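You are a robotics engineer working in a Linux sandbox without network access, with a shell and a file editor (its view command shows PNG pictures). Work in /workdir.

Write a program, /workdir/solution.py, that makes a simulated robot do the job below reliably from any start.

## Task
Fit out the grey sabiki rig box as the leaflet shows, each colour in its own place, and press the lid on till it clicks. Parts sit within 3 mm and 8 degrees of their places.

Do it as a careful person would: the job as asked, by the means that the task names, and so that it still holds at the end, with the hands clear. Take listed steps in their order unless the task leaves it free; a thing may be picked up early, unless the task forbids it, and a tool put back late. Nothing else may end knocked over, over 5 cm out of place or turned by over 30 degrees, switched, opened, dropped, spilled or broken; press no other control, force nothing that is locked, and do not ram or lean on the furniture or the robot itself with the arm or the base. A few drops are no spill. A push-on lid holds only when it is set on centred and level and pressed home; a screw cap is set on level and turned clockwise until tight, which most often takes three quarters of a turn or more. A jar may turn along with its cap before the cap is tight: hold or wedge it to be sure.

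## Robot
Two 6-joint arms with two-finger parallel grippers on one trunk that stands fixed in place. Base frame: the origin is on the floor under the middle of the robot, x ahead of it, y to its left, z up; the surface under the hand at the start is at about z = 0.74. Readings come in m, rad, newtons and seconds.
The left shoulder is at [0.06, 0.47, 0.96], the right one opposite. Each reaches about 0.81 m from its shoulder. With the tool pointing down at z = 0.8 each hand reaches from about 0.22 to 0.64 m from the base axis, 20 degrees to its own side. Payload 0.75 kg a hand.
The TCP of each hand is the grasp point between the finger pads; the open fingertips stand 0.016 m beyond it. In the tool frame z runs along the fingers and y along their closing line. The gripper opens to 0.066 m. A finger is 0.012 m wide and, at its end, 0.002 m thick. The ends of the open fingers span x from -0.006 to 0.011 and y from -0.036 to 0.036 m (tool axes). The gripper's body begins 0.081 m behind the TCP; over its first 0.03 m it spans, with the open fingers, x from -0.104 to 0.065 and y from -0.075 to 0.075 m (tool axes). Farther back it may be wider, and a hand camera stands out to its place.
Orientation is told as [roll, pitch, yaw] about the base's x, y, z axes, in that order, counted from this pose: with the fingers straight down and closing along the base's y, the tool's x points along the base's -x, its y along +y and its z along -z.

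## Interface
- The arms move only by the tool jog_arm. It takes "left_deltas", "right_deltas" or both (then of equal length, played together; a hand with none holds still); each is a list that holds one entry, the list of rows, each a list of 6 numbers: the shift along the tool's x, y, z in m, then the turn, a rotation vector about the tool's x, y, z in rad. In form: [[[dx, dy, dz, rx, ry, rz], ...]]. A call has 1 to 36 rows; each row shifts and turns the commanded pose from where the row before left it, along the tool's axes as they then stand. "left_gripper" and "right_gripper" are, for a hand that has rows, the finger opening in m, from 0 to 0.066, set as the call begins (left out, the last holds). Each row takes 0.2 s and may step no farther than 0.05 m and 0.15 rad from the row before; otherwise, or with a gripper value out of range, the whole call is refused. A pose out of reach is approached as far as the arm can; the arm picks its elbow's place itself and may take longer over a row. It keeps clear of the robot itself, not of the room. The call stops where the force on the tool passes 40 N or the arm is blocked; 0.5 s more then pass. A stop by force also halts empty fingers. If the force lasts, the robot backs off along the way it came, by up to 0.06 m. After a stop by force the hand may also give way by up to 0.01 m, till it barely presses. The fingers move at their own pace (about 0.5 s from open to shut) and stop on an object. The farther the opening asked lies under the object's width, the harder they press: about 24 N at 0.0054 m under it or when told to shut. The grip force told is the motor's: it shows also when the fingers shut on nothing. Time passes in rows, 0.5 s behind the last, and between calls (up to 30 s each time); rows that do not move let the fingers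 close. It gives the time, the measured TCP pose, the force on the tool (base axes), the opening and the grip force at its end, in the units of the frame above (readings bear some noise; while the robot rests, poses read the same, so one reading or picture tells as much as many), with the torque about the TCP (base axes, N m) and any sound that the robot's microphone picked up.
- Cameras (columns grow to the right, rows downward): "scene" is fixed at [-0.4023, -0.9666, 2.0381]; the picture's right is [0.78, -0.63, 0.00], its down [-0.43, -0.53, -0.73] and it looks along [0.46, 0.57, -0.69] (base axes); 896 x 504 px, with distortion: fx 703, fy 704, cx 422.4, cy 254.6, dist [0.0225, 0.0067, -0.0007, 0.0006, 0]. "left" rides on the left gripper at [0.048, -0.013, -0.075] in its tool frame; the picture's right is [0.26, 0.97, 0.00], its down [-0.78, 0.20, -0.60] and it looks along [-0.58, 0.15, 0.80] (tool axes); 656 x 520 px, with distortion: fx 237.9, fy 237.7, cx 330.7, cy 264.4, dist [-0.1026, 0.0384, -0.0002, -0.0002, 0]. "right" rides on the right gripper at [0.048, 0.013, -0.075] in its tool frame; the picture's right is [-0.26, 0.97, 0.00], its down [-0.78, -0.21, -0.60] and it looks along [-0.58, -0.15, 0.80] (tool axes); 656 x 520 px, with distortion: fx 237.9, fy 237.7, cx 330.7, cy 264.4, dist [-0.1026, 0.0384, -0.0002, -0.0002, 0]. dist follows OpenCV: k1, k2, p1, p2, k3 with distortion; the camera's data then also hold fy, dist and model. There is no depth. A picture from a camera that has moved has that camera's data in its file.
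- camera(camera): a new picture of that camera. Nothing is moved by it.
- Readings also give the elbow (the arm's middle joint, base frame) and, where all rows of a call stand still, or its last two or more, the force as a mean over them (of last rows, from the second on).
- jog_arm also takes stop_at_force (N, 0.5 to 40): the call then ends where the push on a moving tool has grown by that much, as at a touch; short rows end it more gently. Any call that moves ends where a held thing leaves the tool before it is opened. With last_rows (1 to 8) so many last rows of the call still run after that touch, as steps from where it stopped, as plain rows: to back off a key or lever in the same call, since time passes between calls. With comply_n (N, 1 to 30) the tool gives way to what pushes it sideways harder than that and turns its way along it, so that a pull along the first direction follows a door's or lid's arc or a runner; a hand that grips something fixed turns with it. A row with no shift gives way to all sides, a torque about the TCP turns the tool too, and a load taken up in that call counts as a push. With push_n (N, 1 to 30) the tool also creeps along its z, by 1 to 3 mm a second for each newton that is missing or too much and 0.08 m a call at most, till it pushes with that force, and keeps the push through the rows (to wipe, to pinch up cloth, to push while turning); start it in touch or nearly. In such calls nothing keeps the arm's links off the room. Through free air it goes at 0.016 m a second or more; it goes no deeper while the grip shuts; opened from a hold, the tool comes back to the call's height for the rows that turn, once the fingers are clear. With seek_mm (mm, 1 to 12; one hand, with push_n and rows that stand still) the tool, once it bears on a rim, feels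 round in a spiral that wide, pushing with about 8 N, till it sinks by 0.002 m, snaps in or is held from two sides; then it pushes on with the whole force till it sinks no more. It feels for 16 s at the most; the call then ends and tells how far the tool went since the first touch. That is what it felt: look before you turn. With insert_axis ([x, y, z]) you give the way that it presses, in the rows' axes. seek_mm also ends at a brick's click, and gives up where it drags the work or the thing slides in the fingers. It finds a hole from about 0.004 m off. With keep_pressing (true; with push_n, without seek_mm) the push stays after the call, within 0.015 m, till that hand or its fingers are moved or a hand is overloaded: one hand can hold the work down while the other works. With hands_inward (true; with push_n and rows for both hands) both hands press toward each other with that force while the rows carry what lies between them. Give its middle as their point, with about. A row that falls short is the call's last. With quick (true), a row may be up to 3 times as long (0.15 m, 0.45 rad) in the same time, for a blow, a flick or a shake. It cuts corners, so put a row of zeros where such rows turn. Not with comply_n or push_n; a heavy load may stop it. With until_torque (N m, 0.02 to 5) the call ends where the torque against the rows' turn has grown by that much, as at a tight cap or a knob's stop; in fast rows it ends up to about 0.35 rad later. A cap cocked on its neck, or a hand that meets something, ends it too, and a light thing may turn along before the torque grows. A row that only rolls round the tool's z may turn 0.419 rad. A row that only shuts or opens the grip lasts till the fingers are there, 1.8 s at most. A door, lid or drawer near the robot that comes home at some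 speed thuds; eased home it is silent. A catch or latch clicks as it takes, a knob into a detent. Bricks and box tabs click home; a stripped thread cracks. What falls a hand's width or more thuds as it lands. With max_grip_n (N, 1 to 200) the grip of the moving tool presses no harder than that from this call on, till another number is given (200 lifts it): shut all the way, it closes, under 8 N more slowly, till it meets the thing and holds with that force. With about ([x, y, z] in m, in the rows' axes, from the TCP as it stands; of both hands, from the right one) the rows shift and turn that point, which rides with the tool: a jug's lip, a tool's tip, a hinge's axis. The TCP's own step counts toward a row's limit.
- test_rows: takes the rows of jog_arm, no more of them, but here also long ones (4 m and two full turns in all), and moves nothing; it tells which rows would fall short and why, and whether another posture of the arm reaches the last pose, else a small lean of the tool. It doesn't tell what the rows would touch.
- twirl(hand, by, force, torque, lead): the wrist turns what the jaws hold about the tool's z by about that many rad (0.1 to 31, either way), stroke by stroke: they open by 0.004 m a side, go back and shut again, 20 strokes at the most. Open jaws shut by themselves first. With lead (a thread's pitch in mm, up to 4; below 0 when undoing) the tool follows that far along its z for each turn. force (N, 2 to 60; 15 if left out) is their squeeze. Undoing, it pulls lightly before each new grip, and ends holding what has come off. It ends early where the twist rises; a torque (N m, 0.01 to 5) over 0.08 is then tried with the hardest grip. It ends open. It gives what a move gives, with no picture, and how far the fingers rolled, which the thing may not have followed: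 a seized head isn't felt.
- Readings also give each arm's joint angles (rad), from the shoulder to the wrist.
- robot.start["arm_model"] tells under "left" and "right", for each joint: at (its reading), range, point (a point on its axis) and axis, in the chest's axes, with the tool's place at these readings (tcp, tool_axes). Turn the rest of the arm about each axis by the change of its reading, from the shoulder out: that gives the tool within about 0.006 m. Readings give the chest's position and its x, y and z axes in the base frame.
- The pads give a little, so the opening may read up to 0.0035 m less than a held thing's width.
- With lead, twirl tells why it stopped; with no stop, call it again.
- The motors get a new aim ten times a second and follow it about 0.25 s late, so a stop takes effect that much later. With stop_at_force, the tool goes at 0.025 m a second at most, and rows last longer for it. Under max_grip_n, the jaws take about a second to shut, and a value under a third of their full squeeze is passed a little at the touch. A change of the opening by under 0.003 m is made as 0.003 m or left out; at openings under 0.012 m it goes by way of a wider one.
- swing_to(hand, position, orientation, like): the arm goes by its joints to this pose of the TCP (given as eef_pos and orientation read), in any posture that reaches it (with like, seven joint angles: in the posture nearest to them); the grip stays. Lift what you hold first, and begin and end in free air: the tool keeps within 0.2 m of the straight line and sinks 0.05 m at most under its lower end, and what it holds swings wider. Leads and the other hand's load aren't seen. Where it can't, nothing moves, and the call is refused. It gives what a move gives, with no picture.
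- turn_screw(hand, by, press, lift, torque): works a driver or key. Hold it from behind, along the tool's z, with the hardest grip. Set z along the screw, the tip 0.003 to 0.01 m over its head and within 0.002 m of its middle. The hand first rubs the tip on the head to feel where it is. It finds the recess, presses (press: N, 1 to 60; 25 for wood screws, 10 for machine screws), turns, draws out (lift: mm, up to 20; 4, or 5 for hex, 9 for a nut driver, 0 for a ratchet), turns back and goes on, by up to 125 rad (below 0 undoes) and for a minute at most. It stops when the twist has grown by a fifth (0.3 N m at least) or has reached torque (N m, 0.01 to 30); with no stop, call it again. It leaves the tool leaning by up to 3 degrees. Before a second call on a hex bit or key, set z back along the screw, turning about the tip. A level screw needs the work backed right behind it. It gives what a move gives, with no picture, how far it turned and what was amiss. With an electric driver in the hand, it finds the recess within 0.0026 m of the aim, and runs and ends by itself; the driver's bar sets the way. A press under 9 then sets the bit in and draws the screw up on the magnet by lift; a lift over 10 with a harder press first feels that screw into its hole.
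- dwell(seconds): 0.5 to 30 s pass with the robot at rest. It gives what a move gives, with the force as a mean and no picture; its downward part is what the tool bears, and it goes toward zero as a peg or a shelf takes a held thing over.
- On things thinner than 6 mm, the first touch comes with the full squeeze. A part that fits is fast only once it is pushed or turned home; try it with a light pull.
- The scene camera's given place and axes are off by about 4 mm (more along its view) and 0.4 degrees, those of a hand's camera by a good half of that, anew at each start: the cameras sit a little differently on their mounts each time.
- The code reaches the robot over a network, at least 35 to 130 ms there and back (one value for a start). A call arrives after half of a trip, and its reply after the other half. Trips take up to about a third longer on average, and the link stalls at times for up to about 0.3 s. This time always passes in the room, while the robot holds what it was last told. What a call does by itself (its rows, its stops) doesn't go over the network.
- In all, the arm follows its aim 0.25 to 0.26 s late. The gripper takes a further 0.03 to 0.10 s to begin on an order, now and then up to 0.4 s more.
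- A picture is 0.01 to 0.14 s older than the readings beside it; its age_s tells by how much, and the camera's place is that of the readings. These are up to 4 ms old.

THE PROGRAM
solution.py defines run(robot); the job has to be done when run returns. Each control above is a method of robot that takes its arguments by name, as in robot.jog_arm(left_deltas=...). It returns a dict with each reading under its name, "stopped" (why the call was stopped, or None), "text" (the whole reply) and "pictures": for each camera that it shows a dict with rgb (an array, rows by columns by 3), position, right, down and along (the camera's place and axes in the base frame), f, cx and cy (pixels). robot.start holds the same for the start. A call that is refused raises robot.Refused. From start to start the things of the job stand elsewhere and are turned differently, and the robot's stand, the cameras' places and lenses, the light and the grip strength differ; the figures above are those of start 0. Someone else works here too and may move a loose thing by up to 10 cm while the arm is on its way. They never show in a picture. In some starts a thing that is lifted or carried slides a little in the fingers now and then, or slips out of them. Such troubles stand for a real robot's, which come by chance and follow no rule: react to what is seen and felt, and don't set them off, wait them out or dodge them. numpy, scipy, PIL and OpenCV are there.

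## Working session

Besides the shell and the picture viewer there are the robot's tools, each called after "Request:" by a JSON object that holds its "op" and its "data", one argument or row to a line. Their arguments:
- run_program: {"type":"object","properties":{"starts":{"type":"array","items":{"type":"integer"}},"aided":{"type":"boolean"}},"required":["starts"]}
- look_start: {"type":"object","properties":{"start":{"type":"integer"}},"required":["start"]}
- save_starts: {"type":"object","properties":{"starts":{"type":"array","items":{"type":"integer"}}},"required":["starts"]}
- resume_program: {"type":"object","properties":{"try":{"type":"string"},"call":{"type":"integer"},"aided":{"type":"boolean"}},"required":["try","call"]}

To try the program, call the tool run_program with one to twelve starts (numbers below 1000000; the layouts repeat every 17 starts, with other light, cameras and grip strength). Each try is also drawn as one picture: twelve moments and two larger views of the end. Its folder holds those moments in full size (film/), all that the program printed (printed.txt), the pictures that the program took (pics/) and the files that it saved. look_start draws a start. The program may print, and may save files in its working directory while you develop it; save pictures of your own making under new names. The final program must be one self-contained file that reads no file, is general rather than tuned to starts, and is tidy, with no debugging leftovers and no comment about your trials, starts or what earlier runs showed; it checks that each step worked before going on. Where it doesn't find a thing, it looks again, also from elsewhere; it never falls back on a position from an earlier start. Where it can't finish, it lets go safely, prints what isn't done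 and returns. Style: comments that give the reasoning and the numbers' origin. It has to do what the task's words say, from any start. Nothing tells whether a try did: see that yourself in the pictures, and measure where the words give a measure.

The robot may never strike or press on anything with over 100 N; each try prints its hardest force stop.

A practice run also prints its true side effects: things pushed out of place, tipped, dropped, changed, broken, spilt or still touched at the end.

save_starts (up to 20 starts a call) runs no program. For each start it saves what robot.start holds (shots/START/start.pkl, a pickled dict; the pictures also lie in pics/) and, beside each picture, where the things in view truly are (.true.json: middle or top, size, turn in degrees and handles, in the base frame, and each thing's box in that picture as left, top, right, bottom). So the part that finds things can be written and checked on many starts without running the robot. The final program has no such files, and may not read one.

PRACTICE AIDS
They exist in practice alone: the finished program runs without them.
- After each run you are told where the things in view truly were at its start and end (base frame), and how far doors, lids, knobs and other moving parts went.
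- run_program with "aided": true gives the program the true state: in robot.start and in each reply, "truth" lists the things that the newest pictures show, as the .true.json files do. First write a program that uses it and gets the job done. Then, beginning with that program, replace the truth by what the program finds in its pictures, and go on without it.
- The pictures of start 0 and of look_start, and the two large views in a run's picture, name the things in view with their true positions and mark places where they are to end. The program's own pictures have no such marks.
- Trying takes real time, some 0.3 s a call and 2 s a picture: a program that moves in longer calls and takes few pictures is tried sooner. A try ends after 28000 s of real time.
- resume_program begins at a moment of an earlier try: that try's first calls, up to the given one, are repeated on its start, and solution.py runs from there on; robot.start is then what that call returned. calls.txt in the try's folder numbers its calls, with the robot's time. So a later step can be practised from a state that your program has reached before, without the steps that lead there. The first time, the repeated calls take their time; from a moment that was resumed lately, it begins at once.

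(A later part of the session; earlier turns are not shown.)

```bash
cd /workdir && cat src/85_work.py
```

```text
# ------------------------------------------------------------------ taking

def in_place(part):
    if part.pose is None or part.host is not None and part.host.pose is None:
        return False
    return np.less(part.error(part.pose, part.place), part.tolerance).all()


def clear_of(terrain, tool, opening, height):
    """The tool's pose raised till the fingers stand this high over all that is near them."""
    return raised(tool, max(height - terrain.room(tool[None], finger_points(opening, 0), 5)[0], 0))


def approach(bench, part):
    """Bring open fingers above a grip on the part. Returns the route, the arm and the grip's number."""
    choice = None
    for _ in range(6):
        if part.pose is None and not bench.find(part):
            raise Setback("it is nowhere to be seen")
        route = Route(part, bench.arms, bench.terrain(part))
        choice = route.pick(bench.working, choice)
        if choice is None:
            part.lose()         # it may not be what it was taken for
            raise Setback("the fingers have no room around it")
        arm, grip = choice
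        for height in (28, 5):
            planned = part.pose
            goal = planned @ part.grips[grip]
            part.tried = arm, goal
            opening = rate(arm, route.terrain, goal[None], part.widths[grip])[1][0]
            if not opening:
                break
            above = clear_of(bench.terrain(), goal, opening, height)
            if height > 10:
                bench.travel(arm, above, opening)
            else:
                bench.check(arm, arm.land(above, opening=opening))
            view = bench.look(arm)
            if not bench.see(view, part, (0, 1.5, 2, part.footing), (0, 6, 10, part.footing)):
                bench.find(part, view)
                break
            if part.ambiguous:
                part.pose, part.ambiguous = tell_apart(view, part, bench.around(part), part.pose, part.footing).pose, False
            distance, angle = part.error(part.pose, planned)
            if distance > height / 2 or angle > height:
                break
            # Wide open fingers need no second look from close by.
            if height < 10 or opening - part.widths[grip] > 9 and distance < 2 and angle < 3:
                return route, arm, grip
    raise Setback("it is never where it was last seen")


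def take(bench, part):
    """Shut the fingers on the part and find out how it sits in them. Returns the route and the arm."""
    route, arm, grip = approach(bench, part)
    goal, width, opening = part.pose @ part.grips[grip], part.widths[grip], arm.gap
    above = clear_of(bench.terrain(), goal, opening, 5)
    bench.check(arm, arm.land(above, then=line(above, goal, 3.5)))
    if arm.miss(goal, TIPS)[1] > 4.5:
        bench.check(arm, arm.shift(raised(above, 10)))
        raise Setback("a finger came down on something")
    arm.set_fingers(0, max_grip_n=part.squeeze)
    gap = arm.gap
    if not max(width - 4.5, 0.6) < gap < width + 2.5:
        arm.set_fingers(opening)
        bench.check(arm, arm.shift(raised(above, 10)))
        part.lose()
        raise Setback(f"the fingers shut to {gap:.1f} mm on {width:.1f} mm")

    # Between sides that differ by 2 mm, as the carton's do, the opening decides better than any picture.
    for alike in part.look_alikes(part.pose):
        other = width + 2 * (np.abs(goal[:3, 1] @ alike[:3, :3]) - np.abs(goal[:3, 1] @ part.pose[:3, :3])) @ part.half
        if part.axis is None and abs(other - gap) < abs(width - gap) - 1:
            part.pose, width = alike, other
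    planned = inverse(part.pose) @ goal

    # The pads centre the part and square it up; along them it stays as the picture shows it.
    bench.see(bench.look(arm), part, (0, 1, 3, (max(part.footing[0], 1), part.footing[1])))
    slid = inverse(arm.tool) @ part.pose @ planned @ pose(PAD)
    in_plane = pose(slid[:3, 3] * [1, 0, 1], rotation(rotvec(slid) * Y))
    arm.load = Load(part, in_plane @ pose(-PAD) @ inverse(planned), width, gap)
    return route, arm


# ------------------------------------------------------------------ placing

# Where the camera says a part is lined up and yet it sits on a rim, these shifts (mm) are tried in turn.
GROPING = [step()] * 3 + [step(*(1.3 * level(angle))[:2]) for angle in (0, 180, 90, 270)]


class Slid(Exception):
    """The part has moved so far in the fingers that the plan has to be made anew."""


class Setting:
    """Sets the part that an arm holds into a berth."""

    # How much better a slip has to match: more than chance can gain, or less once the part has failed to go in.
    UNLIKELY, LIKELY = 0.17, 0.08

    def __init__(self, bench, arm, route, berth, final):
        self.bench, self.arm, self.route, self.berth = bench, arm, route, berth
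        self.load, self.part, self.planned = arm.load, arm.load.part, arm.load.pose
        self.host = self.part.host if final else None
        self.final, self.spare = final, self.part.spare * final
        self.seat = inverse(self.host.pose) @ berth.pose if self.host else berth.pose

    @property
    def target(self):
        """The berth's pose; a round part keeps the spin that it has."""
        target = self.host.pose @ self.seat if self.host else self.seat
        return self.part.twin_nearest(target, self.arm.tool @ self.load.pose)

    def tool_at(self, offset):
        return nudged(self.target, offset) @ inverse(self.load.pose)

    def miss(self, offset):
        """How far the part's underside is from a step of the way: sideways, and in height."""
        corners = self.part.half * np.array(list(itertools.product((-1, 1), repeat=3)))
        underside = corners[np.argsort(corners @ self.target[2, :3])[:4]]
        return self.arm.miss(self.tool_at(offset), carry(self.load.pose, underside))

    def look(self, margin):
        view = self.bench.look(self.arm)
        self.bench.see_load(self.arm, view, margin)
        if self.host:
            self.bench.see(view, self.host, (0, 0.5, 0.5, LEVEL))
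        distance, angle = self.part.error(self.load.pose, self.planned)
        if distance > 6 or angle > 6:
            raise Slid

    def hover(self):
        """Arrive high enough that neither the arm's error nor a slip on the way makes the part touch."""
        tool = nudged(self.berth.pose, self.berth.way[0] + step(z=13)) @ inverse(self.load.pose)
        room = self.route.terrain.room(tool[None], self.arm.load_points(), 5)[0]
        self.bench.travel(self.arm, raised(tool, max(8 - room, 0)))
        self.look(self.UNLIKELY)

    def line_up(self, margin):
        """Rehearse the way down to just above the rim, so that the arm's sag there is known."""
        entry = self.berth.way[0]
        for _ in range(2):
            self.bench.check(self.arm, self.arm.land(self.tool_at(entry)))
            self.look(margin)
            sideways, height = self.miss(entry)
            if sideways < 1.5 and abs(height) < 2:
                break

    def lowest(self):
        """How low the fingers can take the part, and how far they can open there."""
        for height in np.r_[-0.5, np.arange(0.5, self.spare + 1)]:
            tool = self.tool_at(step(z=max(height, 0)))
            opening = rate(self.arm, self.route.terrain, tool[None], self.load.width)[1][0]
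            if opening:
                return height, opening
        return self.spare - 0.5, opening_for(self.load.width, FITS[-1][0])

    def passes(self, offset):
        """Whether the part has got down to a step of the way, if need be after a light rub on what it met."""
        # The box's lowest rib is 6 mm high, so a part that is under 4.7 mm has passed them all.
        # On the bare board there is nothing to pass: a part that stops early just sits lower in the fingers.
        slack = max(2.4, min(4.7, self.berth.depth - 3) - offset[2]) if self.berth.depth else 8
        short = self.miss(offset)[1]
        if short > slack:
            touching = offset + step(z=short - 2)
            ring = [self.tool_at(touching + step(*(1.6 * level(angle))[:2])) for angle in range(0, 405, 45)]
            self.bench.check(self.arm, self.arm.follow(ring + line(self.tool_at(touching), self.tool_at(offset + step(z=-1)), 2)))
        return self.miss(offset)[1] <= slack

    def go_in(self, height, aside):
        arm = self.arm
        way = [offset + aside for offset in self.berth.down_to(height)]
        tools = [self.tool_at(offset) for offset in way]
        for number in range(1, len(way)):
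            path = line(tools[number - 1], tools[number], 1.3 if way[number][2] > self.berth.depth - 9 else 2.5)
            if self.berth.wag and way[number][2] > 5:
                path = line(tools[number - 1], tools[number], 0.7)
                wags = self.berth.wag * DEG * np.sin(np.arange(len(path))[::-1] * np.pi / 2)
                path = [tool @ turn(wag * Z) for tool, wag in zip(path, wags)]
            self.bench.check(arm, arm.land(tools[0], then=path) if number == 1 else arm.follow(path))
            if not self.passes(way[number]):
                self.bench.check(arm, arm.shift(tools[0], pace=4))
                return False
        return True

    def let_go(self, opening):
        arm, part, bench = self.arm, self.part, self.bench
        part.pose, part.footing = self.target, SLOTTED if self.berth.depth else LEVEL
        arm.set_fingers(opening)
        arm.load = None
        bench.check(arm, arm.shift(clear_of(bench.terrain(), arm.tool, opening, 15), pace=4))
        if self.final:
            confirm(bench, part, bench.look(arm))

    def carry_out(self):
        """Returns whether the part went in."""
        self.hover()
        for number, aside in enumerate(GROPING):
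            if number or self.berth.wag:
                self.line_up(self.LIKELY if number else self.UNLIKELY)
            height, opening = self.lowest()
            if self.go_in(height, aside):
                self.let_go(opening)
                return True
        return False


def confirm(bench, part, view):
    """See that a part sits where it was felt to go and not on a rim. In doubt, a second view decides."""
    expected, others = part.pose, bench.around(part)
    guesses = [(0, 1, 1.5, SLOTTED)] + [(height, 1.5, 3, PERCHED) for height in (6, 12, 18)] + [(0, 5, 10, PERCHED)]

    def matches(view):
        return [fit_body(view, Body(part.shape, raised(expected, height)), others, resting(*doubts), view.hand)
                for height, *doubts in guesses]

    found = matches(view)
    part.pose = found[0].pose
    if in_place(part) and found[0].score > max(0.4, max(match.score for match in found) - 0.08):
        return
    part.pose = expected
    second = bench.look_at(expected[:3, 3] + (-20, 45 * np.sign(expected[1, 3] - view.eye[1]), 0), 125)
    views, found = ([view, second], found + matches(second)) if second else ([view], found)
    seated = fit_in_stereo(views, Body(part.shape, expected), others, resting(0.7, 1, (part.tolerance[1] / 5, 0.3)))
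    best = max((fit_in_stereo(views, Body(part.shape, match.pose), others, spread(3, 4)) for match in found),
               key=lambda match: match.score)
    if max(seated.score, best.score) < part.least_score + 0.05:
        if not bench.find(part, views[-1]):
            part.pose = expected        # it was felt to go all the way down, and it lies nowhere else
    elif best.score > seated.score + 0.1 and best.pose[2, 3] > expected[2, 3] - 1:
        part.pose, part.footing = best.pose, PERCHED


def put_aside(bench, arm):
    """Lay the load on the bare board just as it is held."""
    part, terrain = arm.load.part, bench.terrain()
    points = np.vstack([arm.load_points(), finger_points(opening_for(arm.load.width, 7), 0), BODY_POINTS])
    tools = np.array([pose(spot_at - (arm.tool @ arm.load.pose)[:3, 3] + 100 * Z) @ arm.tool for spot_at, _ in terrain.free_spots()])
    tools[:, 2, 3] += 2 - terrain.room(tools, points, 5)
    tool = tools[(posture_cost(arm, tools).clip(0, 99) + tools[:, 2, 3] / 10).argmin()]
    bench.travel(arm, tool)
    arm.set_fingers(opening_for(arm.load.width, 7))
    part.pose, arm.load = arm.tool @ arm.load.pose, None
    bench.check(arm, arm.shift(raised(arm.tool, 50)))
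    part.lose()


def empty_hands(bench):
    for arm in bench.arms:
        if arm.load:
            put_aside(bench, arm)


def put(bench, arm, route):
    """Set the load in its place, or where it can be taken with a better grip."""
    for _ in range(5):
        choice = route.berth_for(arm)
        if choice is None:
            break
        try:
            if Setting(bench, arm, route, *choice).carry_out():
                return
            route.rule_out(choice[0])
        except Slid:
            continue
    raise Setback("it does not go in as it is held")


def fit(bench, part):
    """Bring a part to its place. Returns whether it is seen to be there."""
    setbacks = 0
    for _ in range(9):
        if in_place(part) or setbacks > 3 or part.host is not None and not in_place(part.host):
            break
        try:
            empty_hands(bench)
            route, arm = take(bench, part)
            put(bench, arm, route)
        except (Setback, bench.robot.Refused) as setback:
            print(f"{part.name}: {setback}")
            part.grudges += [part.tried] if part.tried else []
            setbacks += 1
    return in_place(part)


# ------------------------------------------------------------------ the job

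def pressing_pose(bench, point):
    """The arm and the tool's pose that set the shut fingertips on a point, leaning no more than the reach asks."""
    tools = products(spins(Z, 24), np.array([turn(lean * DEG * Y) for lean in range(-50, 51, 5)])) @ pose(axes=TOOL_DOWN)
    lower_edge = np.where(tools[:, 2, :1] > 0, (-1.2, 0, 15.7), (8.8, 0, 15.7))
    tools[:, :3, 3] = point - np.einsum("nij,nj->ni", tools[:, :3, :3], lower_edge)
    costs = np.array([rate(arm, bench.terrain(), pose(8 * Z) @ tools, 0)[0] + 0.15 * (arm is not bench.working)
                      for arm in bench.arms])
    if not np.isfinite(costs.min()):
        raise Setback("the lid's handle is out of reach")
    side, number = np.unravel_index(costs.argmin(), costs.shape)
    return bench.arms[side], tools[number]


def press_home(bench, lid):
    """Press on the lid's handle, harder and harder till it clicks: in the middle, and if need be toward each end."""
    for y in (0, 25, -25):
        arm, touching = pressing_pose(bench, carry(lid.place, (0, y, lid.half[2])))
        bench.travel(arm, raised(touching, 15), 0)
        bench.look(arm)
        bench.check(arm, arm.land(raised(touching, -2)))
        seated = True
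        # The robot stops a push at 40 N, but only a moment later: the last step gets to about 45 N.
        for force in (10, 15, 20, 25, 30, 34, 37, 50):
            if arm.heard("snap", "click") or arm.bear_down(force):
                break
            # A seated lid's handle is felt up to 2 mm high; one with a side on the lip, 5 mm.
            sideways, height = arm.miss(touching, TIPS)
            seated = force > 10 or height < 3.5
            if sideways > 12 or not seated:
                break
        clicked = arm.heard("snap", "click")
        bench.check(arm, arm.shift(raised(touching, 25), pace=4))
        if clicked or not seated:
            return clicked
    return False


def fill(bench, contents):
    """Fit all parts, and once more those that a look over the box misses. Returns the names of those not in place."""
    for part in contents:
        fit(bench, part)
    view = bench.look_at((-40, 0), 150)
    for part in contents:
        if view and in_place(part):
            match = fit_body(view, part, bench.around(part), resting(1, 2, SLOTTED), view.hand)
            if match.count > 60 and match.score < 0.15:
                part.lose()
    return [part.name for part in contents if not fit(bench, part)]


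def do_job(bench):
    """Returns the names of what is not done."""
    bench.get_ready()
    bench.survey()
    *contents, lid = bench.parts
    for _ in range(3):
        if in_place(lid):       # it is on but did not click: off it comes, for a look at what is under it
            put_aside(bench, take(bench, lid)[1])
        undone = fill(bench, contents)
        if undone or not fit(bench, lid):
            return undone + [lid.name]
        if press_home(bench, lid):
            return []
    return ["the lid's click"]


def run(robot):
    bench = Bench(robot)
    try:
        undone = do_job(bench)
        print("Not done: " + ", ".join(undone) if undone else "The box is fitted out and shut.")
    except (Setback, robot.Refused) as setback:
        print(f"Not done: {setback}")
    for _ in range(3):
        try:
            empty_hands(bench)
            bench.park()
            return
        except (Setback, robot.Refused) as setback:
            print(f"The hands are not clear yet: {setback}")
```

```bash
cd /workdir && cat src/80_bench.py src/70_find.py
```

```text
# ------------------------------------------------------------------ the bench

class Bench:
    """What is known of the table and the arms, and the looks and trips that it takes to keep that up."""

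    # Spots whose views from 220 mm overlap and together cover the board and the table around it.
    LOOKOUTS = ((-100, 200), (-140, 10), (-130, -230), (100, -170), (100, 40), (110, 250), (0, -380), (-60, 380))

    def __init__(self, robot):
        self.robot, self.kit = robot, Body(kit_shape())
        self.parts = [part for group in leaflet_steps() for part in group]
        self.arms = [Arm(robot, side) for side in ("right", "left")]
        self.fixtures, self.ground = [self.kit], None
        self.working = None     # the arm that is out over the board

    def standing(self, *but):
        but += tuple(arm.load.part for arm in self.arms if arm.load)
        return [part for part in self.parts if part.pose is not None and part not in but]

    def around(self, *but):
        return self.fixtures + self.standing(*but)

    def terrain(self, *but):
        return Terrain(self.standing(*but), self.ground)

    # -- getting ready

    def picture(self, camera):
        return View(self.robot.camera(camera=camera)["pictures"][camera])

    def fit_mount(self, arm):
        """Find where the camera sits on the hand from the outline of the fingers, wide open and nearly shut."""
        cov = spread(2.2, 0.2)      # the makers' figures
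        for opening in (20, WIDE_OPEN):
            arm.set_fingers(opening)
            view = self.picture(arm.side)
            view.pose = arm.mount
            match = fit_camera(view, arm.fingers(np.eye(4)), [], arm.mount, cov)
            if match.score > 0.4:
                arm.mount, cov = match.pose, match.cov

    def get_ready(self):
        view = View(self.robot.start["pictures"]["scene"])
        for arm in self.arms:
            arm.swing(arm.parked)
        kit_in_base = locate_kit(view, self.kit)
        if kit_in_base is None:
            view = self.picture("scene")
            kit_in_base = locate_kit(view, self.kit)
        if kit_in_base is None:
            raise Setback("the box is not to be seen")
        easel = locate_easel(view, self.kit)
        self.fixtures += [easel] if easel else []
        self.ground = Terrain(self.fixtures)
        for arm in self.arms:
            self.fit_mount(arm)
            arm.calibration = Calibration(arm.links, kit_in_base, arm.q)

    # -- looking

    def look(self, arm):
        """A picture of the hand's camera, placed by the kit in it. The arm's calibration learns from it."""
        view = self.picture(arm.side)
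        # The first match is searched for widely, and all later ones build on it. So it has to be a good one.
        doubts, toll, least = ((0, 0.1, 0.4), 0.08, 0.3) if arm.calibration.learnt else ((0.5, 1, 1, 1.5, 1.5), 0, 0.42)
        trials = []
        for doubt in doubts:
            calibration = copy.copy(arm.calibration)
            calibration.loosen(doubt)
            tool = calibration.tool(arm.q)
            view.pose = tool @ arm.mount
            match = fit_camera(view, [self.kit], self.around()[1:], tool, calibration.spread(arm.q), arm.carried(tool))
            trials.append((match.score - toll * len(trials), match, calibration))
            if match.score > 0.5:
                break
        _, match, calibration = max(trials, key=lambda trial: trial[0])
        if match.score > least:
            calibration.learn(arm.q, match)
            arm.calibration = calibration
            arm.q = calibration.joints(match.pose)      # finer than the joints read
        view.pose, view.hand = arm.tool @ arm.mount, arm.carried(arm.tool)
        return view

    def see(self, view, part, *guesses):
        """Bring a part's pose up to date. Returns whether it shows.

        A guess is a height over the last pose, a spread in place and in bearing, and a footing.
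        A later guess has to earn its place by a clearly better match.
        """
        best, bar, others, last = None, part.least_score, self.around(part), part.pose
        for height, shift, yaw, footing in guesses:
            match = fit_body(view, Body(part.shape, raised(last, height)), others, resting(shift, yaw, footing), view.hand)
            if match.score > bar and match.count >= 12:
                best, bar = match, match.score + 0.08
                part.pose, part.footing = match.pose, footing
            bar = max(bar, part.least_score + 0.1)
            if bar > 0.8:
                break
        return best is not None

    def see_load(self, arm, view, margin):
        """Bring the pose of the part in the fingers up to date. A slip has to match better by the margin.

        One camera can hardly tell how far a small part is. But the pads leave it free only in their own plane,
        so the likely slips are tried one by one: along the fingers, downward, round the pads, and any of these.
        """
        tool, load = arm.tool, arm.load
        down = unit(-tool[2, :3] * [1, 0, 1])
        slips = [(far * way, (0.5, 0.3, 2.5), 2) for way in [Z] + [down] * bool(down[2] < 0.97) for far in (-4, 4, 10)]
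        slips += [(0 * Z, (0.8, 0.3, 1.5), 12), (6 * down, (0.8, 0.3, 3), 12), (4 * down, (4, 0.4, 5), 10)]
        trials = [(load.seat, (0.5, 0.3, 0.6), 1.2)] + [(pose(slip) @ load.gripped, *rest) for slip, *rest in slips]
        bar = load.part.least_score
        for number, (where, shift, angle) in enumerate(trials):
            body = Body(load.part.shape, tool @ where)
            cov = spread(shift, (0.7, angle, 0.7), tool, body.pose[:3, 3] - carry(tool, PAD))
            match = fit_body(view, body, self.around(), cov, arm.fingers(tool))
            found = inverse(tool) @ match.pose
            between_pads = number == 0 or abs(carry(found @ inverse(load.gripped), PAD)[1]) < 1.5
            if match.score > bar and match.count >= 12 and between_pads:
                load.pose, load.seat = found, found if number else load.seat
                bar = match.score + (0.04 if number else margin)
            if bar > 0.8:
                break
        view.hand = arm.carried(tool)

    # -- trips

    def travel(self, arm, goal, opening=None):
        """Go up, across above everything, and down to a pose of the tool."""
        if self.working not in (None, arm):
            self.park()
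        self.working = arm
        if not arm.aim_known:
            self.check(arm, arm.shift(raised(arm.tool, max(150 - arm.tool[2, 3], 0))))
            arm.swing(arm.q)
        points = np.vstack([BODY_POINTS, finger_points(max(arm.gap, opening or 0), 0), arm.load_points()])
        start, end, terrain = arm.tool, raised(goal, arm.DROP), self.terrain()
        q_from, q_to = arm.calibration.joints(np.array([start, end]))
        distance = np.linalg.norm((end - start)[:2, 3])
        # The bearing goes the way of the joints, so that the wrist never meets its stops.
        shares = np.r_[0, eased(int(max(distance / 32, np.abs(q_to - q_from).max() / 0.11)) + 2)]
        path = np.array([pose(start[:3, 3] + share * (end - start)[:3, 3],
                              arm.calibration.tool(q_from + share * (q_to - q_from))[:3, :3]) for share in shares])
        path[0], path[-1] = start, end
        lifts = (8 - terrain.room(path, points, 9)).clip(0)
        if distance > 25:
            lifts = np.maximum(lifts, [TRAVEL_Z - carry(tool, points)[:, 2].min() for tool in path])
        heights = path[:, 2, 3] + lifts
        # One crest and no dips, since the arm cuts corners.
        heights = np.minimum(np.maximum.accumulate(heights), np.maximum.accumulate(heights[::-1])[::-1])
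        path[:, 2, 3] = np.maximum(heights, np.maximum(np.r_[heights[1:], 0], np.r_[0, heights[:-1]]))
        # A part is drawn out of its holder slowly.
        drawn = raised(start, min(path[0, 2, 3] - start[2, 3], 18))
        rise = line(start, drawn, 4) + line(drawn, path[0], 12) if arm.load else line(start, path[0], 12)
        self.check(arm, arm.land(goal, rise + list(path), opening=opening))

    def check(self, arm, stopped):
        """Raise a setback if a move did not run to its end or the load has gone."""
        if arm.load and (arm.gap < 0.4 * arm.load.gap or "left the tool" in (stopped or "")):
            part, part.pose, arm.load = arm.load.part, arm.tool @ arm.load.pose, None
            part.lose()
            raise Setback("it slipped out of the fingers")
        if stopped:
            raise Setback(stopped)

    def park(self):
        arm = self.working
        if arm is not None:
            self.travel(arm, arm.calibration.tool(arm.parked))
            self.working = None

    def look_at(self, spot, distance, arm=None):
        """A view with the spot in the upper part of the picture, which the fingers leave free; None if out of reach."""
        own_side = self.arms[int(spot[1] > 20)]
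        for arm in [arm] if arm else [self.working or own_side, own_side] if abs(spot[1]) < 100 else [own_side]:
            for lean in range(0, 50, 5):
                tool = pose((*spot[:2], 0), rotation(-lean * DEG * Y) @ TOOL_DOWN)
                tool = tool @ pose(-arm.mount[:3, 3] * [1, 1, 0] - distance * Z)
                if posture_cost(arm, tool[None])[0] < 0.15 and tool[0, 3] < 20:     # no farther out, for the easel's sake
                    self.travel(arm, tool, WIDE_OPEN)
                    return self.look(arm)
        return None

    def first_look(self, arm, spots):
        """Look from high up till the arm knows where it is."""
        for spot in spots:
            view = self.look_at(spot, 220, arm)
            if arm.calibration.learnt:
                return view
        raise Setback(f"the {arm.side} hand's camera does not make out the kit")

    # -- finding

    def sort_winders(self, view, winders):
        """Tell which winder stands where in their stand, by the colours of their flanges."""
        tints = Tints(view, self.around())
        pixels = np.stack(np.meshgrid(*(np.arange(0, size, 2) for size in view.size)), -1).reshape(-1, 2)
        _, colour, owner = cast(winders + self.fixtures + view.hand, view.eye, view.rays(pixels))
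        flanges = [pixels[(owner == i) & (unit(colour) @ unit(winder.colour) > 0.999)] for i, winder in enumerate(winders)]
        if min(map(len, flanges)) < 10:
            raise Setback("the winders' stand is not to be seen")
        votes = np.array([[lookup(like, flange).mean() for flange in flanges]
                          for like in (tints.like(winder.colour) for winder in winders)])
        for winder, slot in zip(winders, linear_sum_assignment(-np.log(votes + 1e-9))[1]):
            winder.pose = winder.homes[slot].pose

    def sight(self, parts, views):
        """Search the views for these parts, till all are found for sure; else the best sighting counts."""
        sightings = {part: Sighting() for part in parts}
        for view in filter(None, views):
            for part in parts:
                if sightings[part].score < Sighting.SURE:
                    others = self.around(part, *(other for other in parts if sightings[other].score < Sighting.SURE))
                    best = search(view, part, others, Terrain(others[len(self.fixtures):], self.ground),
                                  Tints(view, others), sightings[part])
                    sightings[part], part.pose, part.footing, part.ambiguous = best, best.pose, best.footing, True
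            if all(sighting.score >= Sighting.SURE for sighting in sightings.values()):
                break

    def find(self, part, view=None):
        """Look for a part in the view at hand, around where it last was, and all over the table. Returns whether it shows."""
        part.lose()
        spots = sorted(self.LOOKOUTS, key=lambda spot: np.linalg.norm(spot - part.last[:2]))
        trips = [(part.last - 25 * X, 150)] + [(spot, 220) for spot in spots]
        self.sight([part], itertools.chain([view], itertools.starmap(self.look_at, trips)))
        return part.pose is not None

    def survey(self):
        """Get a first idea of where everything is. Each part is looked at again before it is taken."""
        right, left = self.arms
        winders = [part for part in self.parts if len(part.homes) > 1]
        for part in self.parts:
            if part.homes:
                part.pose = part.homes[winders.index(part) if part in winders else 0].pose
        views = [self.first_look(left, ((-100, 200), (-80, 60), (-130, 130)))]
        self.sort_winders(self.look_at((STAND_X, 250), 130) or views[0], winders)
        views.insert(0, self.first_look(right, ((-140, 10), (-60, -60), (-130, -130))))
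        # The lid comes first, as it hides the most.
        loose = sorted((part for part in self.parts if not part.homes), key=lambda part: -part.shape.radius)
        self.sight(loose, itertools.chain(views, (self.look_at(spot, 220) for spot in self.LOOKOUTS[2:])))
# ------------------------------------------------------------------ finding things

def locate_kit(view, kit):
    """The kit's pose in the base frame from the scene camera, or None. The view is left in kit axes."""
    # It lies within the arms' reach on the table, whose top is at 740 mm, and faces the robot.
    seeds = [pose((450, y, 740 - TABLE_Z), rotation(Z * yaw * DEG)) for y in (0, -90, 90) for yaw in range(-30, 31, 10)]
    view.pose = view.told
    best = max((align(view, [Body(kit.shape, seed)], [], seed, spread((60, 60, 5), (0.3, 0.3, 4))) for seed in seeds),
               key=lambda match: match.score)
    view.pose = inverse(best.pose) @ view.told
    if fit_camera(view, [kit], [], np.eye(4), spread(6, 0.5)).score < 0.25:
        return None
    return view.told @ inverse(view.pose)


def locate_easel(view, kit):
    """The leaflet's easel, which stands somewhere behind the board, or None."""
    best = max((fit_body(view, Body(EASEL, pose((165, y, TABLE_Z + 1))), [kit], spread((25, 40, 0.5), (0.1, 0.3, 6)))
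                for y in (-120, -40, 40, 120)), key=lambda match: match.score)
    return Body(EASEL, best.pose) if best.score > 0.35 else None


class Tints:
    """Tells how much the pixels of a view look like a colour, in the light that the kit is seen in."""

    PITCH = 4       # px between the rays that sample the known bodies

    def __init__(self, view, bodies):
        columns, rows = (np.arange((self.PITCH - 1) / 2, size, self.PITCH) for size in view.size)
        pixels = np.stack(np.meshgrid(columns, rows), -1).reshape(-1, 2)
        _, colour, owner = cast(bodies + view.hand, view.eye, view.rays(pixels))
        board = (colour == BOARD).all(1)
        self.gain = np.median(view.colours(pixels[board]) / BOARD, 0) if board.sum() > 30 else np.ones(3)
        self.logs = np.log(cv2.GaussianBlur(view.rgb, (0, 0), 0.7) + DARK)

        def as_picture(values):
            return cv2.resize(values.reshape(len(rows), len(columns), -1).astype(np.float32), tuple(view.size))

        # Nothing is to be looked for on the fingers, or on the leaflet with its pictures of the parts.
        hidden = np.array([body.shape is EASEL for body in bodies] + [True] * len(view.hand) + [False])[owner]
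        self.free = 1 - cv2.dilate(as_picture(hidden), np.ones((7, 7)))
        self.known = as_picture(colour)
        self.explained = cv2.dilate(self.like(self.known), np.ones((5, 5)))

    def like(self, colour):
        wanted = np.log(np.minimum(self.gain * colour, 255) + DARK).astype(np.float32)
        ratio = self.logs - wanted
        shade = ratio.mean(-1)
        tint = ((ratio - shade[..., None]) ** 2).sum(-1)
        # Shadows and side faces are darker by up to half; strong colours vary the most in their tint.
        width = 0.04 + 0.25 * wanted.std(-1)
        return (1 + tint / width ** 2 + ((shade + 0.25) / 0.5) ** 2) ** -3 * self.free

    def odds(self, colour):
        """From 0 to 1, how much better the colour accounts for each pixel than the known bodies do."""
        like = self.like(colour)
        return (like / (like + self.explained + 0.01)).astype(np.float32)

    def pits(self):
        """From 0 to 1, how much each pixel lies in a small dark patch that the known bodies do not account for."""
        seen, known = (cv2.morphologyEx(logs.mean(-1), cv2.MORPH_BLACKHAT, np.ones((31, 31))).clip(0, 0.5) / 0.5
                       for logs in (self.logs, np.log(self.known + DARK)))
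        return 0.7 * seen * (1 - 0.7 * cv2.dilate(known, np.ones((5, 5)))) * self.free      # weaker evidence than a colour


def resting(shift, yaw, footing=LEVEL):
    """The covariance of a part at rest. One camera hardly tells how far a part is; the height of its footing does."""
    lean, height = footing
    return spread((shift, shift, height), (lean, lean, yaw))


def outline_scores(view, odds, corners):
    """How well outlines, each given by a set of corners, enclose a patch of high odds."""
    pixels = view.pixels(corners)
    ways = np.array([level(angle)[:2] for angle in range(0, 360, 30)])
    rim = np.take_along_axis(pixels, (pixels @ ways.T).argmax(1)[..., None], 1)
    rim = np.concatenate([rim, (rim + np.roll(rim, 1, 1)) / 2], 1)
    middle = rim.mean(1, keepdims=True)
    inside = np.mean([lookup(odds, middle + share * (rim - middle)).mean(1) for share in (0.85, 0.7, 0.4)], 0)
    outside = lookup(odds, middle + 1.15 * (rim - middle) + 2 * unit(rim - middle)).mean(1)
    return (inside - 0.5 * outside) * (view.shows(rim).mean(1) > 0.7)


def patch_scores(view, odds, patches, poses):
    return np.mean([outline_scores(view, odds, patch @ np.swapaxes(poses[:, :3, :3], 1, 2) + poses[:, None, :3, 3])
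                    for patch in patches], 0)


def guesses(view, part, rest, odds, patches, terrain):
    """Scores and poses of the part at rest, anywhere on the table, whose patches best match the odds."""
    middle = carry(rest, patches[len(patches) // 2].mean(0))
    rest = pose(-middle * [1, 1, 0]) @ rest         # so that it spins about that patch
    grid = np.mgrid[-260:260:3, -480:480:3].reshape(2, -1).T
    spots = np.c_[grid, terrain.under(grid, 5)]
    pixels = view.pixels(spots + middle * Z)
    in_view = view.shows(pixels) & (unit(spots - view.eye) @ view.pose[:3, 2] > 0.4) & (spots[:, 2] < 60)
    blobs = cv2.GaussianBlur(odds, (0, 0), 4) - 0.7 * cv2.blur(odds, (45, 45))
    spots = spots[np.argsort(-lookup(blobs, pixels) * in_view)[:200]]
    turns = np.array(part.distinct(spins(Z, 48 if part.shape.radius > 40 else 24) @ rest))
    poses = products(np.array([pose(spot) for spot in spots]), turns)
    poses = poses[terrain.room(poses, part.shape.points[::len(part.shape.points) // 40], 0) > -5]
    if not len(poses):
        return
    scores = patch_scores(view, odds, patches, poses)
    scores -= 0.2 * (poses[:, 2, 3] - rest[2, 3] > FLOOR_Z + 1)         # few things come to rest on top of others
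    least = max(0.15, 0.6 * scores.max())
    for _ in range(3):
        if scores.max() > least:
            best = poses[scores.argmax()]
            yield scores.max(), best
            scores[np.linalg.norm(poses[:, :3, 3] - best[:3, 3], axis=1) < 10] = 0


def label_vote(view, part, where):
    """From -1 to 1, how well the side that faces the camera shows the part's label the right way round."""
    eye = carry(inverse(where), view.eye)
    if part.label is None or abs(eye[0]) < part.half[0] + 0.2 * np.linalg.norm(eye):
        return 0.0
    up, across = np.meshgrid(np.arange(-22, 22, 0.5), np.arange(-10, 10, 0.5))
    face = np.stack([np.full_like(up, part.half[0]), across, up], -1) * [np.sign(eye[0]), np.sign(eye[0]), 1]
    patch = view.colours(view.pixels(carry(where, face))).mean(-1)
    return float(cv2.matchTemplate(patch, part.label, cv2.TM_CCOEFF_NORMED).max())


def tell_apart(view, part, others, where, footing):
    """The best match among the poses in which the part would fill about the same space."""
    matches = [fit_body(view, Body(part.shape, alike), others, resting(1.5, 2, footing), view.hand)
               for alike in part.look_alikes(where)]
    return max(matches, key=lambda m: m.count * (m.score - 0.3 + 0.5 * label_vote(view, part, m.pose)))


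def all_guesses(view, part, terrain, tints):
    """Scores, poses and footings: in the part's berths, and at rest anywhere else."""
    rests = []
    for rest in part.rests:
        if not any(np.abs((np.abs(rest[2, :3]) - np.abs(other[2, :3])) @ part.half) < 2 for other in rests):
            rests.append(rest)
    berths = [berth.pose for berth in part.relays] + [part.place] * (part.host is None or part.host.pose is not None)
    for colour, patches in part.keys:
        odds = tints.pits() if colour is None else tints.odds(colour)
        for where, score in zip(berths, patch_scores(view, odds, patches, np.array(berths))):
            if score > 0.1 and terrain.under(where[:3, 3], 0) < where[2, 3] + 12 * (part.host is not None):
                yield score, where, SLOTTED
        for rest in rests:
            for score, where in guesses(view, part, rest, odds, patches, terrain):
                yield score, where, LEVEL if where[2, 3] - rest[2, 3] < 1 else PERCHED


class Sighting:
    """A part that was searched for, scored by the sum of the shares of its edges and its colour that show."""

    SURE, LIKELY = 1.1, 0.7

    def __init__(self, where=None, footing=None, score=LIKELY):
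        self.pose, self.footing, self.score = where, footing, score


def search(view, part, others, terrain, tints, best):
    """The better of the given sighting and the part's best match anywhere in the view."""
    for outline, where, footing in all_guesses(view, part, terrain, tints):
        match = fit_body(view, Body(part.shape, where), others, resting(3, 8, footing), view.hand)
        if match.score > part.least_score - 0.15 and match.score + outline > best.score - 0.3:
            match = tell_apart(view, part, others, match.pose, footing)
            # The few edges of a part that would be mostly hidden are easily matched by chance.
            bare = len(Edges(view, [Body(part.shape, match.pose)], [])) + 1
            score = match.score + outline - max(0.6 - match.count / bare, 0)
            if match.score > part.least_score and match.count >= 20 and score > best.score:
                best = Sighting(match.pose, footing, score)
        if best.score > Sighting.SURE + 0.2:
            break
    return best
```

```bash
cd /workdir && cat src/40_parts.py src/30_kit.py
```

```text
# ------------------------------------------------------------------ the parts
# A part's own axes have their origin in its middle and lie along the kit's once it is in place.

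PAD = np.array([3.8, 0, 11])        # tool axes: the middle of a fingertip's last 10 mm
FULL_GRIP = 200


def spins(axis, count):
    result = np.tile(np.eye(4), (count, 1, 1))
    result[:, :3, :3] = Rotation.from_rotvec(np.outer(np.arange(count) * 2 * np.pi / count, axis)).as_matrix()
    return result


def products(first, second):
    return (first[:, None] @ second).reshape(-1, 4, 4)


def step(x=0, y=0, z=0, about_x=0, about_y=0):
    return np.array([x, y, z, about_x * DEG, about_y * DEG, 0])


# How firmly a part's footing fixes it: standard deviations of its lean (degrees) and its height (mm).
LEVEL, SLOTTED, PERCHED = (0.3, 0.1), (2, 0.15), (4, 1.5)


class Berth:
    """A pose to set a part down in, this deep under its rim, with the way there as steps from that pose.

    The first step is in free air; on the later ones the part may touch walls.
    While it passes the rim, the wrist wags it by so many degrees.
    """

    def __init__(self, where, depth, way=None, wag=0):
        self.pose, self.depth, self.wag = where, depth, wag
        self.way = way or [step(z=z) for z in (depth + 2.5, depth - 4.5) if z > 1.5] + [step(z=-0.5)]

    def at(self, where):
        return Berth(where, self.depth, self.way, self.wag)

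    def down_to(self, height):
        """The way, ended at this height."""
        way = np.array(self.way)
        end = np.array([np.interp(-height, -way[:, 2], column) for column in way.T])
        return [point for point in way if point[2] > height + 1.2] + [end]


class Part(Body):
    """One thing of the kit: its shape, how it can be held and lie, and where it belongs."""

    loose = True

    def __init__(self, name, solids, berth, holds, turns=(), axis=None, homes=(), squeeze=FULL_GRIP, spare=0):
        super().__init__(Shape(solids), None)
        self.name, self.berth, self.axis, self.homes = name, berth, axis, list(homes)
        self.colour = solids[0].colour
        # What to look for it by: each key is a colour (None for holes) and the corners of the patches that have it.
        self.keys = [(self.colour, [np.vstack([solid.corners[::len(solid.corners) // 16 or 1] for solid in solids
                                               if (solid.colour == self.colour).all()])])]
        self.squeeze = squeeze          # N
        self.spare = spare              # mm it may be let fall when the fingers have no room at the very bottom
        self.relays = list(homes)       # where it can wait upright for another grip
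        self.host = None                # the part that it sits in
        self.least_score = 0.3          # the share of its edges that has to show
        self.tolerance = (2.7, 7)       # the task's 3 mm and 8 degrees, less what the camera may be off
        self.label = None               # what is printed on its sides along x, at 2 px a millimetre
        self.half = np.abs(self.shape.corners).max(0)
        self.footing = SLOTTED
        self.last = np.zeros(3)         # where it was when it got lost
        self.tried = None               # the arm and the tool's pose of the latest grip on it
        self.grudges = []               # those of the grips that came to nothing
        self.ambiguous = False          # whether a close look still has to tell its pose from the look-alikes

        # Twins are the turns that leave the part looking the same.
        flips = np.eye(4)[None]
        for flip in turns:
            flips = products(flips, spins(flip, 2))
        self.twins = flips if axis is None else products(flips, spins(axis, 24))
        self.fine_twins = flips if axis is None else products(flips, spins(axis, 360))

        # A hold is a pad point, a closing line, a width and a cost; the hand may come from any side of it.
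        grips = []
        for point, closing, _, _ in holds:
            first = pose(axes=np.c_[np.cross(Z, closing), closing, -Z] if closing[2] == 0 else np.c_[Y, Z, X])
            grips.append(pose(point) @ products(spins(closing, 48) @ first, spins(Z, 2)) @ pose(-PAD))
        self.grips = np.concatenate(grips)
        self.widths, self.grip_costs = np.repeat([hold[2:] for hold in holds], 96, axis=0).T

    @property
    def place(self):
        return self.berth.pose if self.host is None else self.host.pose @ self.berth.pose

    def lose(self):
        if self.pose is not None:
            self.last, self.pose = self.pose[:3, 3], None

    def twin_nearest(self, target, where):
        twins = target @ self.fine_twins
        return twins[np.einsum("nij,ij->n", twins[:, :3, :3], where[:3, :3]).argmax()]

    def error(self, where, target):
        """Distance (mm) and angle (degrees) from a target."""
        off = difference(where, self.twin_nearest(target, where))
        return np.linalg.norm(off[:3]), np.linalg.norm(off[3:]) / DEG

    def distinct(self, poses):
        """The poses, less those that are twins of an earlier one."""
        found, twins = [], np.zeros((1, 9))
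        for where in poses:
            if (twins @ where[:3, :3].ravel()).max() < 2.99:        # the trace of a turn by 6 degrees
                found.append(where)
                twins = np.vstack([twins, (where @ self.fine_twins)[:, :3, :3].reshape(-1, 9)])
        return found

    def righted(self, where):
        """The twin of a pose that has the same side up as one of the rests, so that their grips agree."""
        twins, ups = where @ self.fine_twins, np.array([rest[2, :3] for rest in self.rests])
        kept = np.einsum("nii->n", self.fine_twins)
        return twins[((twins[:, 2, :3] @ ups.T).max(1) + 1e-4 * kept).argmax()]

    def look_alikes(self, where):
        """The poses on the same footing that fill the same space to 2 mm, this one first; none stands on its head."""
        cube = Rotation.create_group("O").as_matrix()
        others = [where @ pose(axes=axes) for axes in cube if np.abs(np.abs(axes) @ self.half - self.half).max() < 2]
        others = self.distinct([where] + [self.righted(other) for other in others if other[2, 2] > -0.5])
        return [raised(other, (np.abs(other[2, :3]) - np.abs(where[2, :3])) @ self.half) for other in others]

    def rests(self):
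        """The poses in which it can lie on a level top at the origin, twins left out."""
        found = []
        for vector in (0 * X, X, -X, Y, -Y, 2 * X):
            lying = turn(vector * np.pi / 2)
            up = lying[2, :3]
            footprint = np.sort(self.half[np.abs(up) < 0.5])
            height = -(self.shape.corners @ up).min()
            steady = footprint[0] > 0.2 * height and (height <= min(self.half.max() / 1.2, 30) or up[2] > 0.5)
            if steady and not any((self.twins[:, :3, :3] @ up @ other[2, :3]).max() > 0.99 for other in found):
                found.append(raised(lying, height))
        return found


def plate(half, colour):
    return block(*[(-h, h) for h in half], colour)


def level(degrees):
    return np.array([np.cos(degrees * DEG), np.sin(degrees * DEG), 0])


def in_front_row(y, half_height, room):
    """A berth between the front wall and the rail, for a part that has this much room each way along x.

    The wall stands 20 mm over the floor, the ribs across 12 mm and the rail 6 mm. So the part passes one rim
    at a time, keeping off the wall and the corners at first, and is then leant on the wall to pass the rail.
    """
    clear, lean, inward = 2.1 - room, 2.5 * room - 4, -y / 90
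    return Berth(pose((BAY_X, y, FLOOR_Z + half_height)), 20,
                 [step(clear, inward, 22.5), step(clear, inward, 16), step(clear / 2, 0, 13.5), step(clear / 2, 0, 8.5),
                  step(lean, 0, 7.2), step(lean, 0, 2.5), step(lean / 3, 0, -0.5)])


HOLES = {8: -31.5, 7: -9.5, 6: 12.5, 5: 34.5}       # the rack's holes along its length, by the sinker's radius
HOLE_DEPTH = 22


def make_rack():
    solids = [plate((14.9, 45.9, 15), (230, 194, 141))]
    solids += [spot(r + 0.9, (0, y), 15, (80, 63, 43)) for r, y in HOLES.items()]
    holds = [((0, y, z), X, 29.8, cost + abs(y) / 60) for y in (0, -15, 15) for z, cost in ((10.5, 0), (0, 0.5))]
    rack = Part("sinker rack", solids, in_front_row(58, 15, 0.6), holds, spare=4)
    rack.least_score = 0.5
    # Its wood is hardly told from the board's, but its holes are.
    rack.keys.insert(0, (None, [hole.corners[24::2] for hole in solids[1:]]))
    return rack


def make_sinker(radius, rack):
    solids = [lathe([(radius, -21.5), (radius, 12.5), (radius / 2, 16.5)], (105, 98, 95))]
    holds = [((0, 0, z), level(a), 2 * radius, cost) for a in range(0, 180, 15) for z, cost in ((8.5, 0), (0, 0.5))]
    holds.append(((0, 0, -2.5), Z, 38, 1.5))
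    berth = Berth(pose((0, HOLES[radius], 15 - HOLE_DEPTH + 21.5)), HOLE_DEPTH)
    sinker = Part(f"{2 * radius} mm sinker", solids, berth, holds, axis=Z, spare=4,
                  homes=[Berth(pose((STRIP_X, STRIP_YS[radius], 3 + 21.5)), 9)])
    sinker.host = rack
    return sinker


def make_long_divider():
    # Its length leaves 0.6 mm at each end. So it goes in tipped: the low end first, with room to spare,
    # and the other follows while the first is kept against its wall. An end that comes down beside its slot
    # only pivots the plate in the fingers and is not felt, so both ends are wagged by 2 mm to find their slots.
    way = [step(y=y, z=z, about_x=-2.8) for y, z in ((-1.5, 28), (-1.5, 20.5), (2.2, 17.5), (2.2, 10))]
    berth = Berth(pose((DIVIDER_X, 0, FLOOR_Z + 16)), 20, way + [step(y=0.5, z=2), step(z=-0.5)], wag=1.1)
    holds = [((0, y, 9), X, 3, abs(y) / 90 + (y / 75) ** 2) for y in range(-90, 91, 15)]
    return Part("long divider", [plate((1.5, 107.4, 16), WHITE)], berth, holds, turns=(Z, X),
                homes=[Berth(pose((RAIL_X, RAIL_Y, 16)), 12)])


def make_short_divider(groove_y, clip_y):
    holds = [((0, 0, 12.5), Y, 3, 0), ((0, 0, 12.5), X, 29.8, 2)]
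    return Part("short divider", [plate((14.9, 1.5, 17), WHITE)], in_front_row(groove_y, 17, 0.6), holds, turns=(Z, X),
                homes=[Berth(pose((CLIP_X, clip_y, 17)), 12)], spare=9)


# The word on the carton, 36 x 13 mm. It reads from the bottom up, and nothing else tells the top from the bottom.
SNAPS = (" ####  ## ###   ####  ######  #### ",
         "## ### ######   ####  ## ### ## ###",
         "####   ######  ###### ###### ####  ",
         "  #### ######  ###### #####    ####",
         "## ### ## ###  ###### ###    ## ###",
         " ####  ## ### ### ### ###     #### ")


def make_carton():
    holds = [((0, 0, z), closing, width, cost) for closing, width in ((X, 28.4), (Y, 26.5))
             for z, cost in ((16.5, 0), (0, 0.3))] + [((0, 0, 0), Z, 48, 1)]
    carton = Part("snap carton", [plate((14.4, 13.4, 24), (135, 85, 60))], in_front_row(-90.5, 24, 1.3),
                  holds, turns=(Z,), squeeze=8)
    carton.label = cv2.resize((np.array([list(row) for row in SNAPS]) == "#").astype(np.float32), (72, 26))
    return carton


def make_tube(name, colour, y):
    solids = [lathe([(10.75, -23.2), (10.75, 12.5)], colour), lathe([(11.35, 12.5), (11.35, 23.2)], colour)]
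    holds = [((0, 0, z), level(a), width, cost) for a in range(0, 180, 15)
             for z, width, cost in ((18, 22.2, 0), (0, 21, 0.3), (7, 21, 0.6), (-9, 21, 0.6))] + [((0, 0, 0), Z, 46.4, 1)]
    return Part(f"{name} bead tube", solids, Berth(pose((BAY_X, y, FLOOR_Z + 23.2)), 10.5), holds, axis=Z, squeeze=15)


WINDERS = {"red": (190, 45, 40), "orange": (235, 115, 40), "yellow": (225, 190, 45), "green": (50, 135, 65),
           "teal": (25, 130, 130), "blue": (40, 85, 165), "purple": (115, 65, 160)}     # in the leaflet's order


def make_winder(name, slot_y):
    """A winder's own z is its axis, which lies along the box."""
    on_edge = rotation(X * np.pi / 2)
    solids = [lathe([(26.5, 2.2 * s), (26.5, 7.5 * s)], WINDERS[name], facets=48) for s in (-1, 1)]
    solids += [lathe([(25.9, -2.2), (25.9, 2.2)], (185, 180, 160)), lathe([(10.2, -7.55), (10.2, 7.55)], (215, 200, 180))]
    slots = {y: Berth(pose((WINDER_X, y, FLOOR_Z + 26.5), on_edge), 16) for y in SLOT_YS}
    holds = [(17 * level(a), Z, 15, 0) for a in range(0, 360, 30)]
    holds += [((0, 0, 0), level(a), 53, 1) for a in range(0, 180, 15)]
    winder = Part(f"{name} winder", solids, slots[slot_y], holds, turns=(X,), axis=Z,
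                  homes=[Berth(pose((STAND_X, y, 26.2), on_edge), 14) for y in STAND_YS])
    winder.relays += slots.values()
    return winder


def make_lid():
    solids = [block((-7, 7), (-39.4, 39.4), (23, 39), (95, 90, 88)), plate((53.4, 114.2, 23), (190, 165, 140))]
    holds = [((0, y, 32), X, 14, abs(y) / 40) for y in range(-30, 31, 10)]
    loose = SHOULDER_Z + 1      # where its rim rests till it is pressed home
    lid = Part("lid", solids, Berth(pose((0, 0, loose + 23)), LIP_Z - loose), holds, turns=(Z,))
    lid.tolerance = (2, 2)      # with one side on the lip it leans by 2.7 degrees or more
    return lid


def leaflet_steps():
    """The parts, in the groups and the order of the leaflet's steps 2 to 8."""
    rack = make_rack()
    return [[rack],
            [make_sinker(radius, rack) for radius in HOLES],
            [make_long_divider()],
            [make_short_divider(*ys) for ys in zip(GROOVE_YS, CLIP_YS)],
            [make_carton(), make_tube("pink", (240, 130, 155), RING_YS[1]), make_tube("green", (130, 205, 70), RING_YS[0])],
            # The far slots first: their winders change hands in a middle slot, which has to be free for that.
            [make_winder(*pair) for pair in zip(WINDERS, SLOT_YS)][::-1],
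            [make_lid()]]


# The leaflet: an A3 card that leans back by 29.5 degrees, with its lower edge at the origin.
EASEL = Shape([Solid([[(x + dx, y, z) for dx, y in ((0, -210), (0, 210), (3, 210), (3, -210))]
                      for x, z in ((0, 0), (149, 263))], (250, 240, 225))])
# ------------------------------------------------------------------ the kit
# Kit axes: the origin lies on the board under the middle of the box, y runs along the box
# to the robot's left, z is up. Sizes were measured in close pictures of the kit; colours
# are those of a level face in plain light, and only their ratios count.

BACKGROUND, TABLE, BOARD = (150, 140, 130), (122, 137, 112), (218, 172, 118)
GREY, WOOD, BRASS, WHITE = (98, 96, 93), (165, 114, 70), (215, 175, 95), (240, 235, 225)

TABLE_Z, FLOOR_Z, SHOULDER_Z, LIP_Z = -18, 4, 18, 24
BAY_X, DIVIDER_X, WINDER_X = -31.5, -11, 19.5       # the three rows of the box, front to back
SLOT_YS = range(90, -91, -30)
GROOVE_YS, RING_YS = (6, -71), (-16, -49)

# Where the board's holders keep the parts that are not loose.
STAND_X, STAND_YS = -15, range(151, 356, 34)
STRIP_X, STRIP_YS = -155, {8: 270, 7: 190, 6: 310, 5: 230}      # by the sinker's radius
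CLIP_X, CLIP_YS = -140, (-20, -65)
RAIL_X, RAIL_Y = 80, -250


def kit_shape():
    """The table, the board with its holders, and the empty box."""
    solids = [block((-245, 500), (-900, 700), (-40, TABLE_Z), TABLE, drawn=False),
              block((-194.6, 104.4), (-379.3, 379.3), (TABLE_Z, 0), BOARD),
              block((-47, 47), (-108, 108), (0, FLOOR_Z), (62, 60, 58), drawn=False),
              block((STAND_X - 25, STAND_X + 25), (151, 355), (0, 0.1), (55, 42, 28), drawn=False),
              block((STRIP_X - 14.2, STRIP_X + 14.2), (170, 330), (0, 12), WOOD, shade=0.55)]
    solids += [spot(r + 1.3, (STRIP_X, y), 12, (50, 35, 25)) for r, y in STRIP_YS.items()]
    for y in RING_YS:
        solids += [lathe([(14.2, FLOOR_Z), (14.2, 14.5)], GREY, (BAY_X, y), shade=0.25),
                   spot(11.9, (BAY_X, y), 14.5, (45, 45, 44))]

    def add(colour, xs, ys, zs):
        solids.append(block(xs, ys, zs, colour, shade=0.35 if colour == GREY else 0.5))

    for s in (-1, 1):
        def band(middle, near, far):
            return middle + s * near, middle + s * far

        for x, y, zs in ((53.5, 114.5, (0, SHOULDER_Z)), (50, 111, (SHOULDER_Z, LIP_Z))):
            add(GREY, band(0, 47, x), (-y, y), zs)
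            add(GREY, (-x, x), band(0, 108, y), zs)
        add(GREY, (-47, -16), band(0, 105, 108), (FLOOR_Z, 16))
        add(GREY, band(DIVIDER_X, 2.9, 4.9), (-108, 108), (FLOOR_Z, 10))
        for y in SLOT_YS:
            add(GREY, (-6, 47), band(y, 8.9, 11), (FLOOR_Z, 20))
        for y in GROOVE_YS:
            add(GREY, (-47, -16), band(y, 2.9, 4.9), (FLOOR_Z, 16))
        add(WOOD, band(0, 54.4, 65.9), (-25, 25), (0, 9))
        add(WOOD, (-25, 25), band(0, 115.5, 127), (0, 9))
        for e in (-1, 1):
            add(GREY, band(DIVIDER_X, 2.9, 4.9), (e * 104, e * 108), (FLOOR_Z, LIP_Z))
            solids += [spot(3, (s * 60.1, e * 16), 9, BRASS), spot(3, (e * 16, s * 121.2), 9, BRASS)]
            add(WOOD, band(RAIL_X, 2.2, 8), (RAIL_Y + e * 65, RAIL_Y + e * 95), (0, 12))
        add(WOOD, band(STAND_X, 25.4, 33.1), (137.2, 369.4), (0, 13.8))
        for y in STAND_YS:
            add(WOOD, (STAND_X - 25.4, STAND_X + 25.4), band(y, 9.4, 13.2), (0, 14))
        for y in CLIP_YS:
            add(WOOD, (CLIP_X - 17, CLIP_X + 17), band(y, 1.8, 8), (0, 12))
    return Shape(solids)
```

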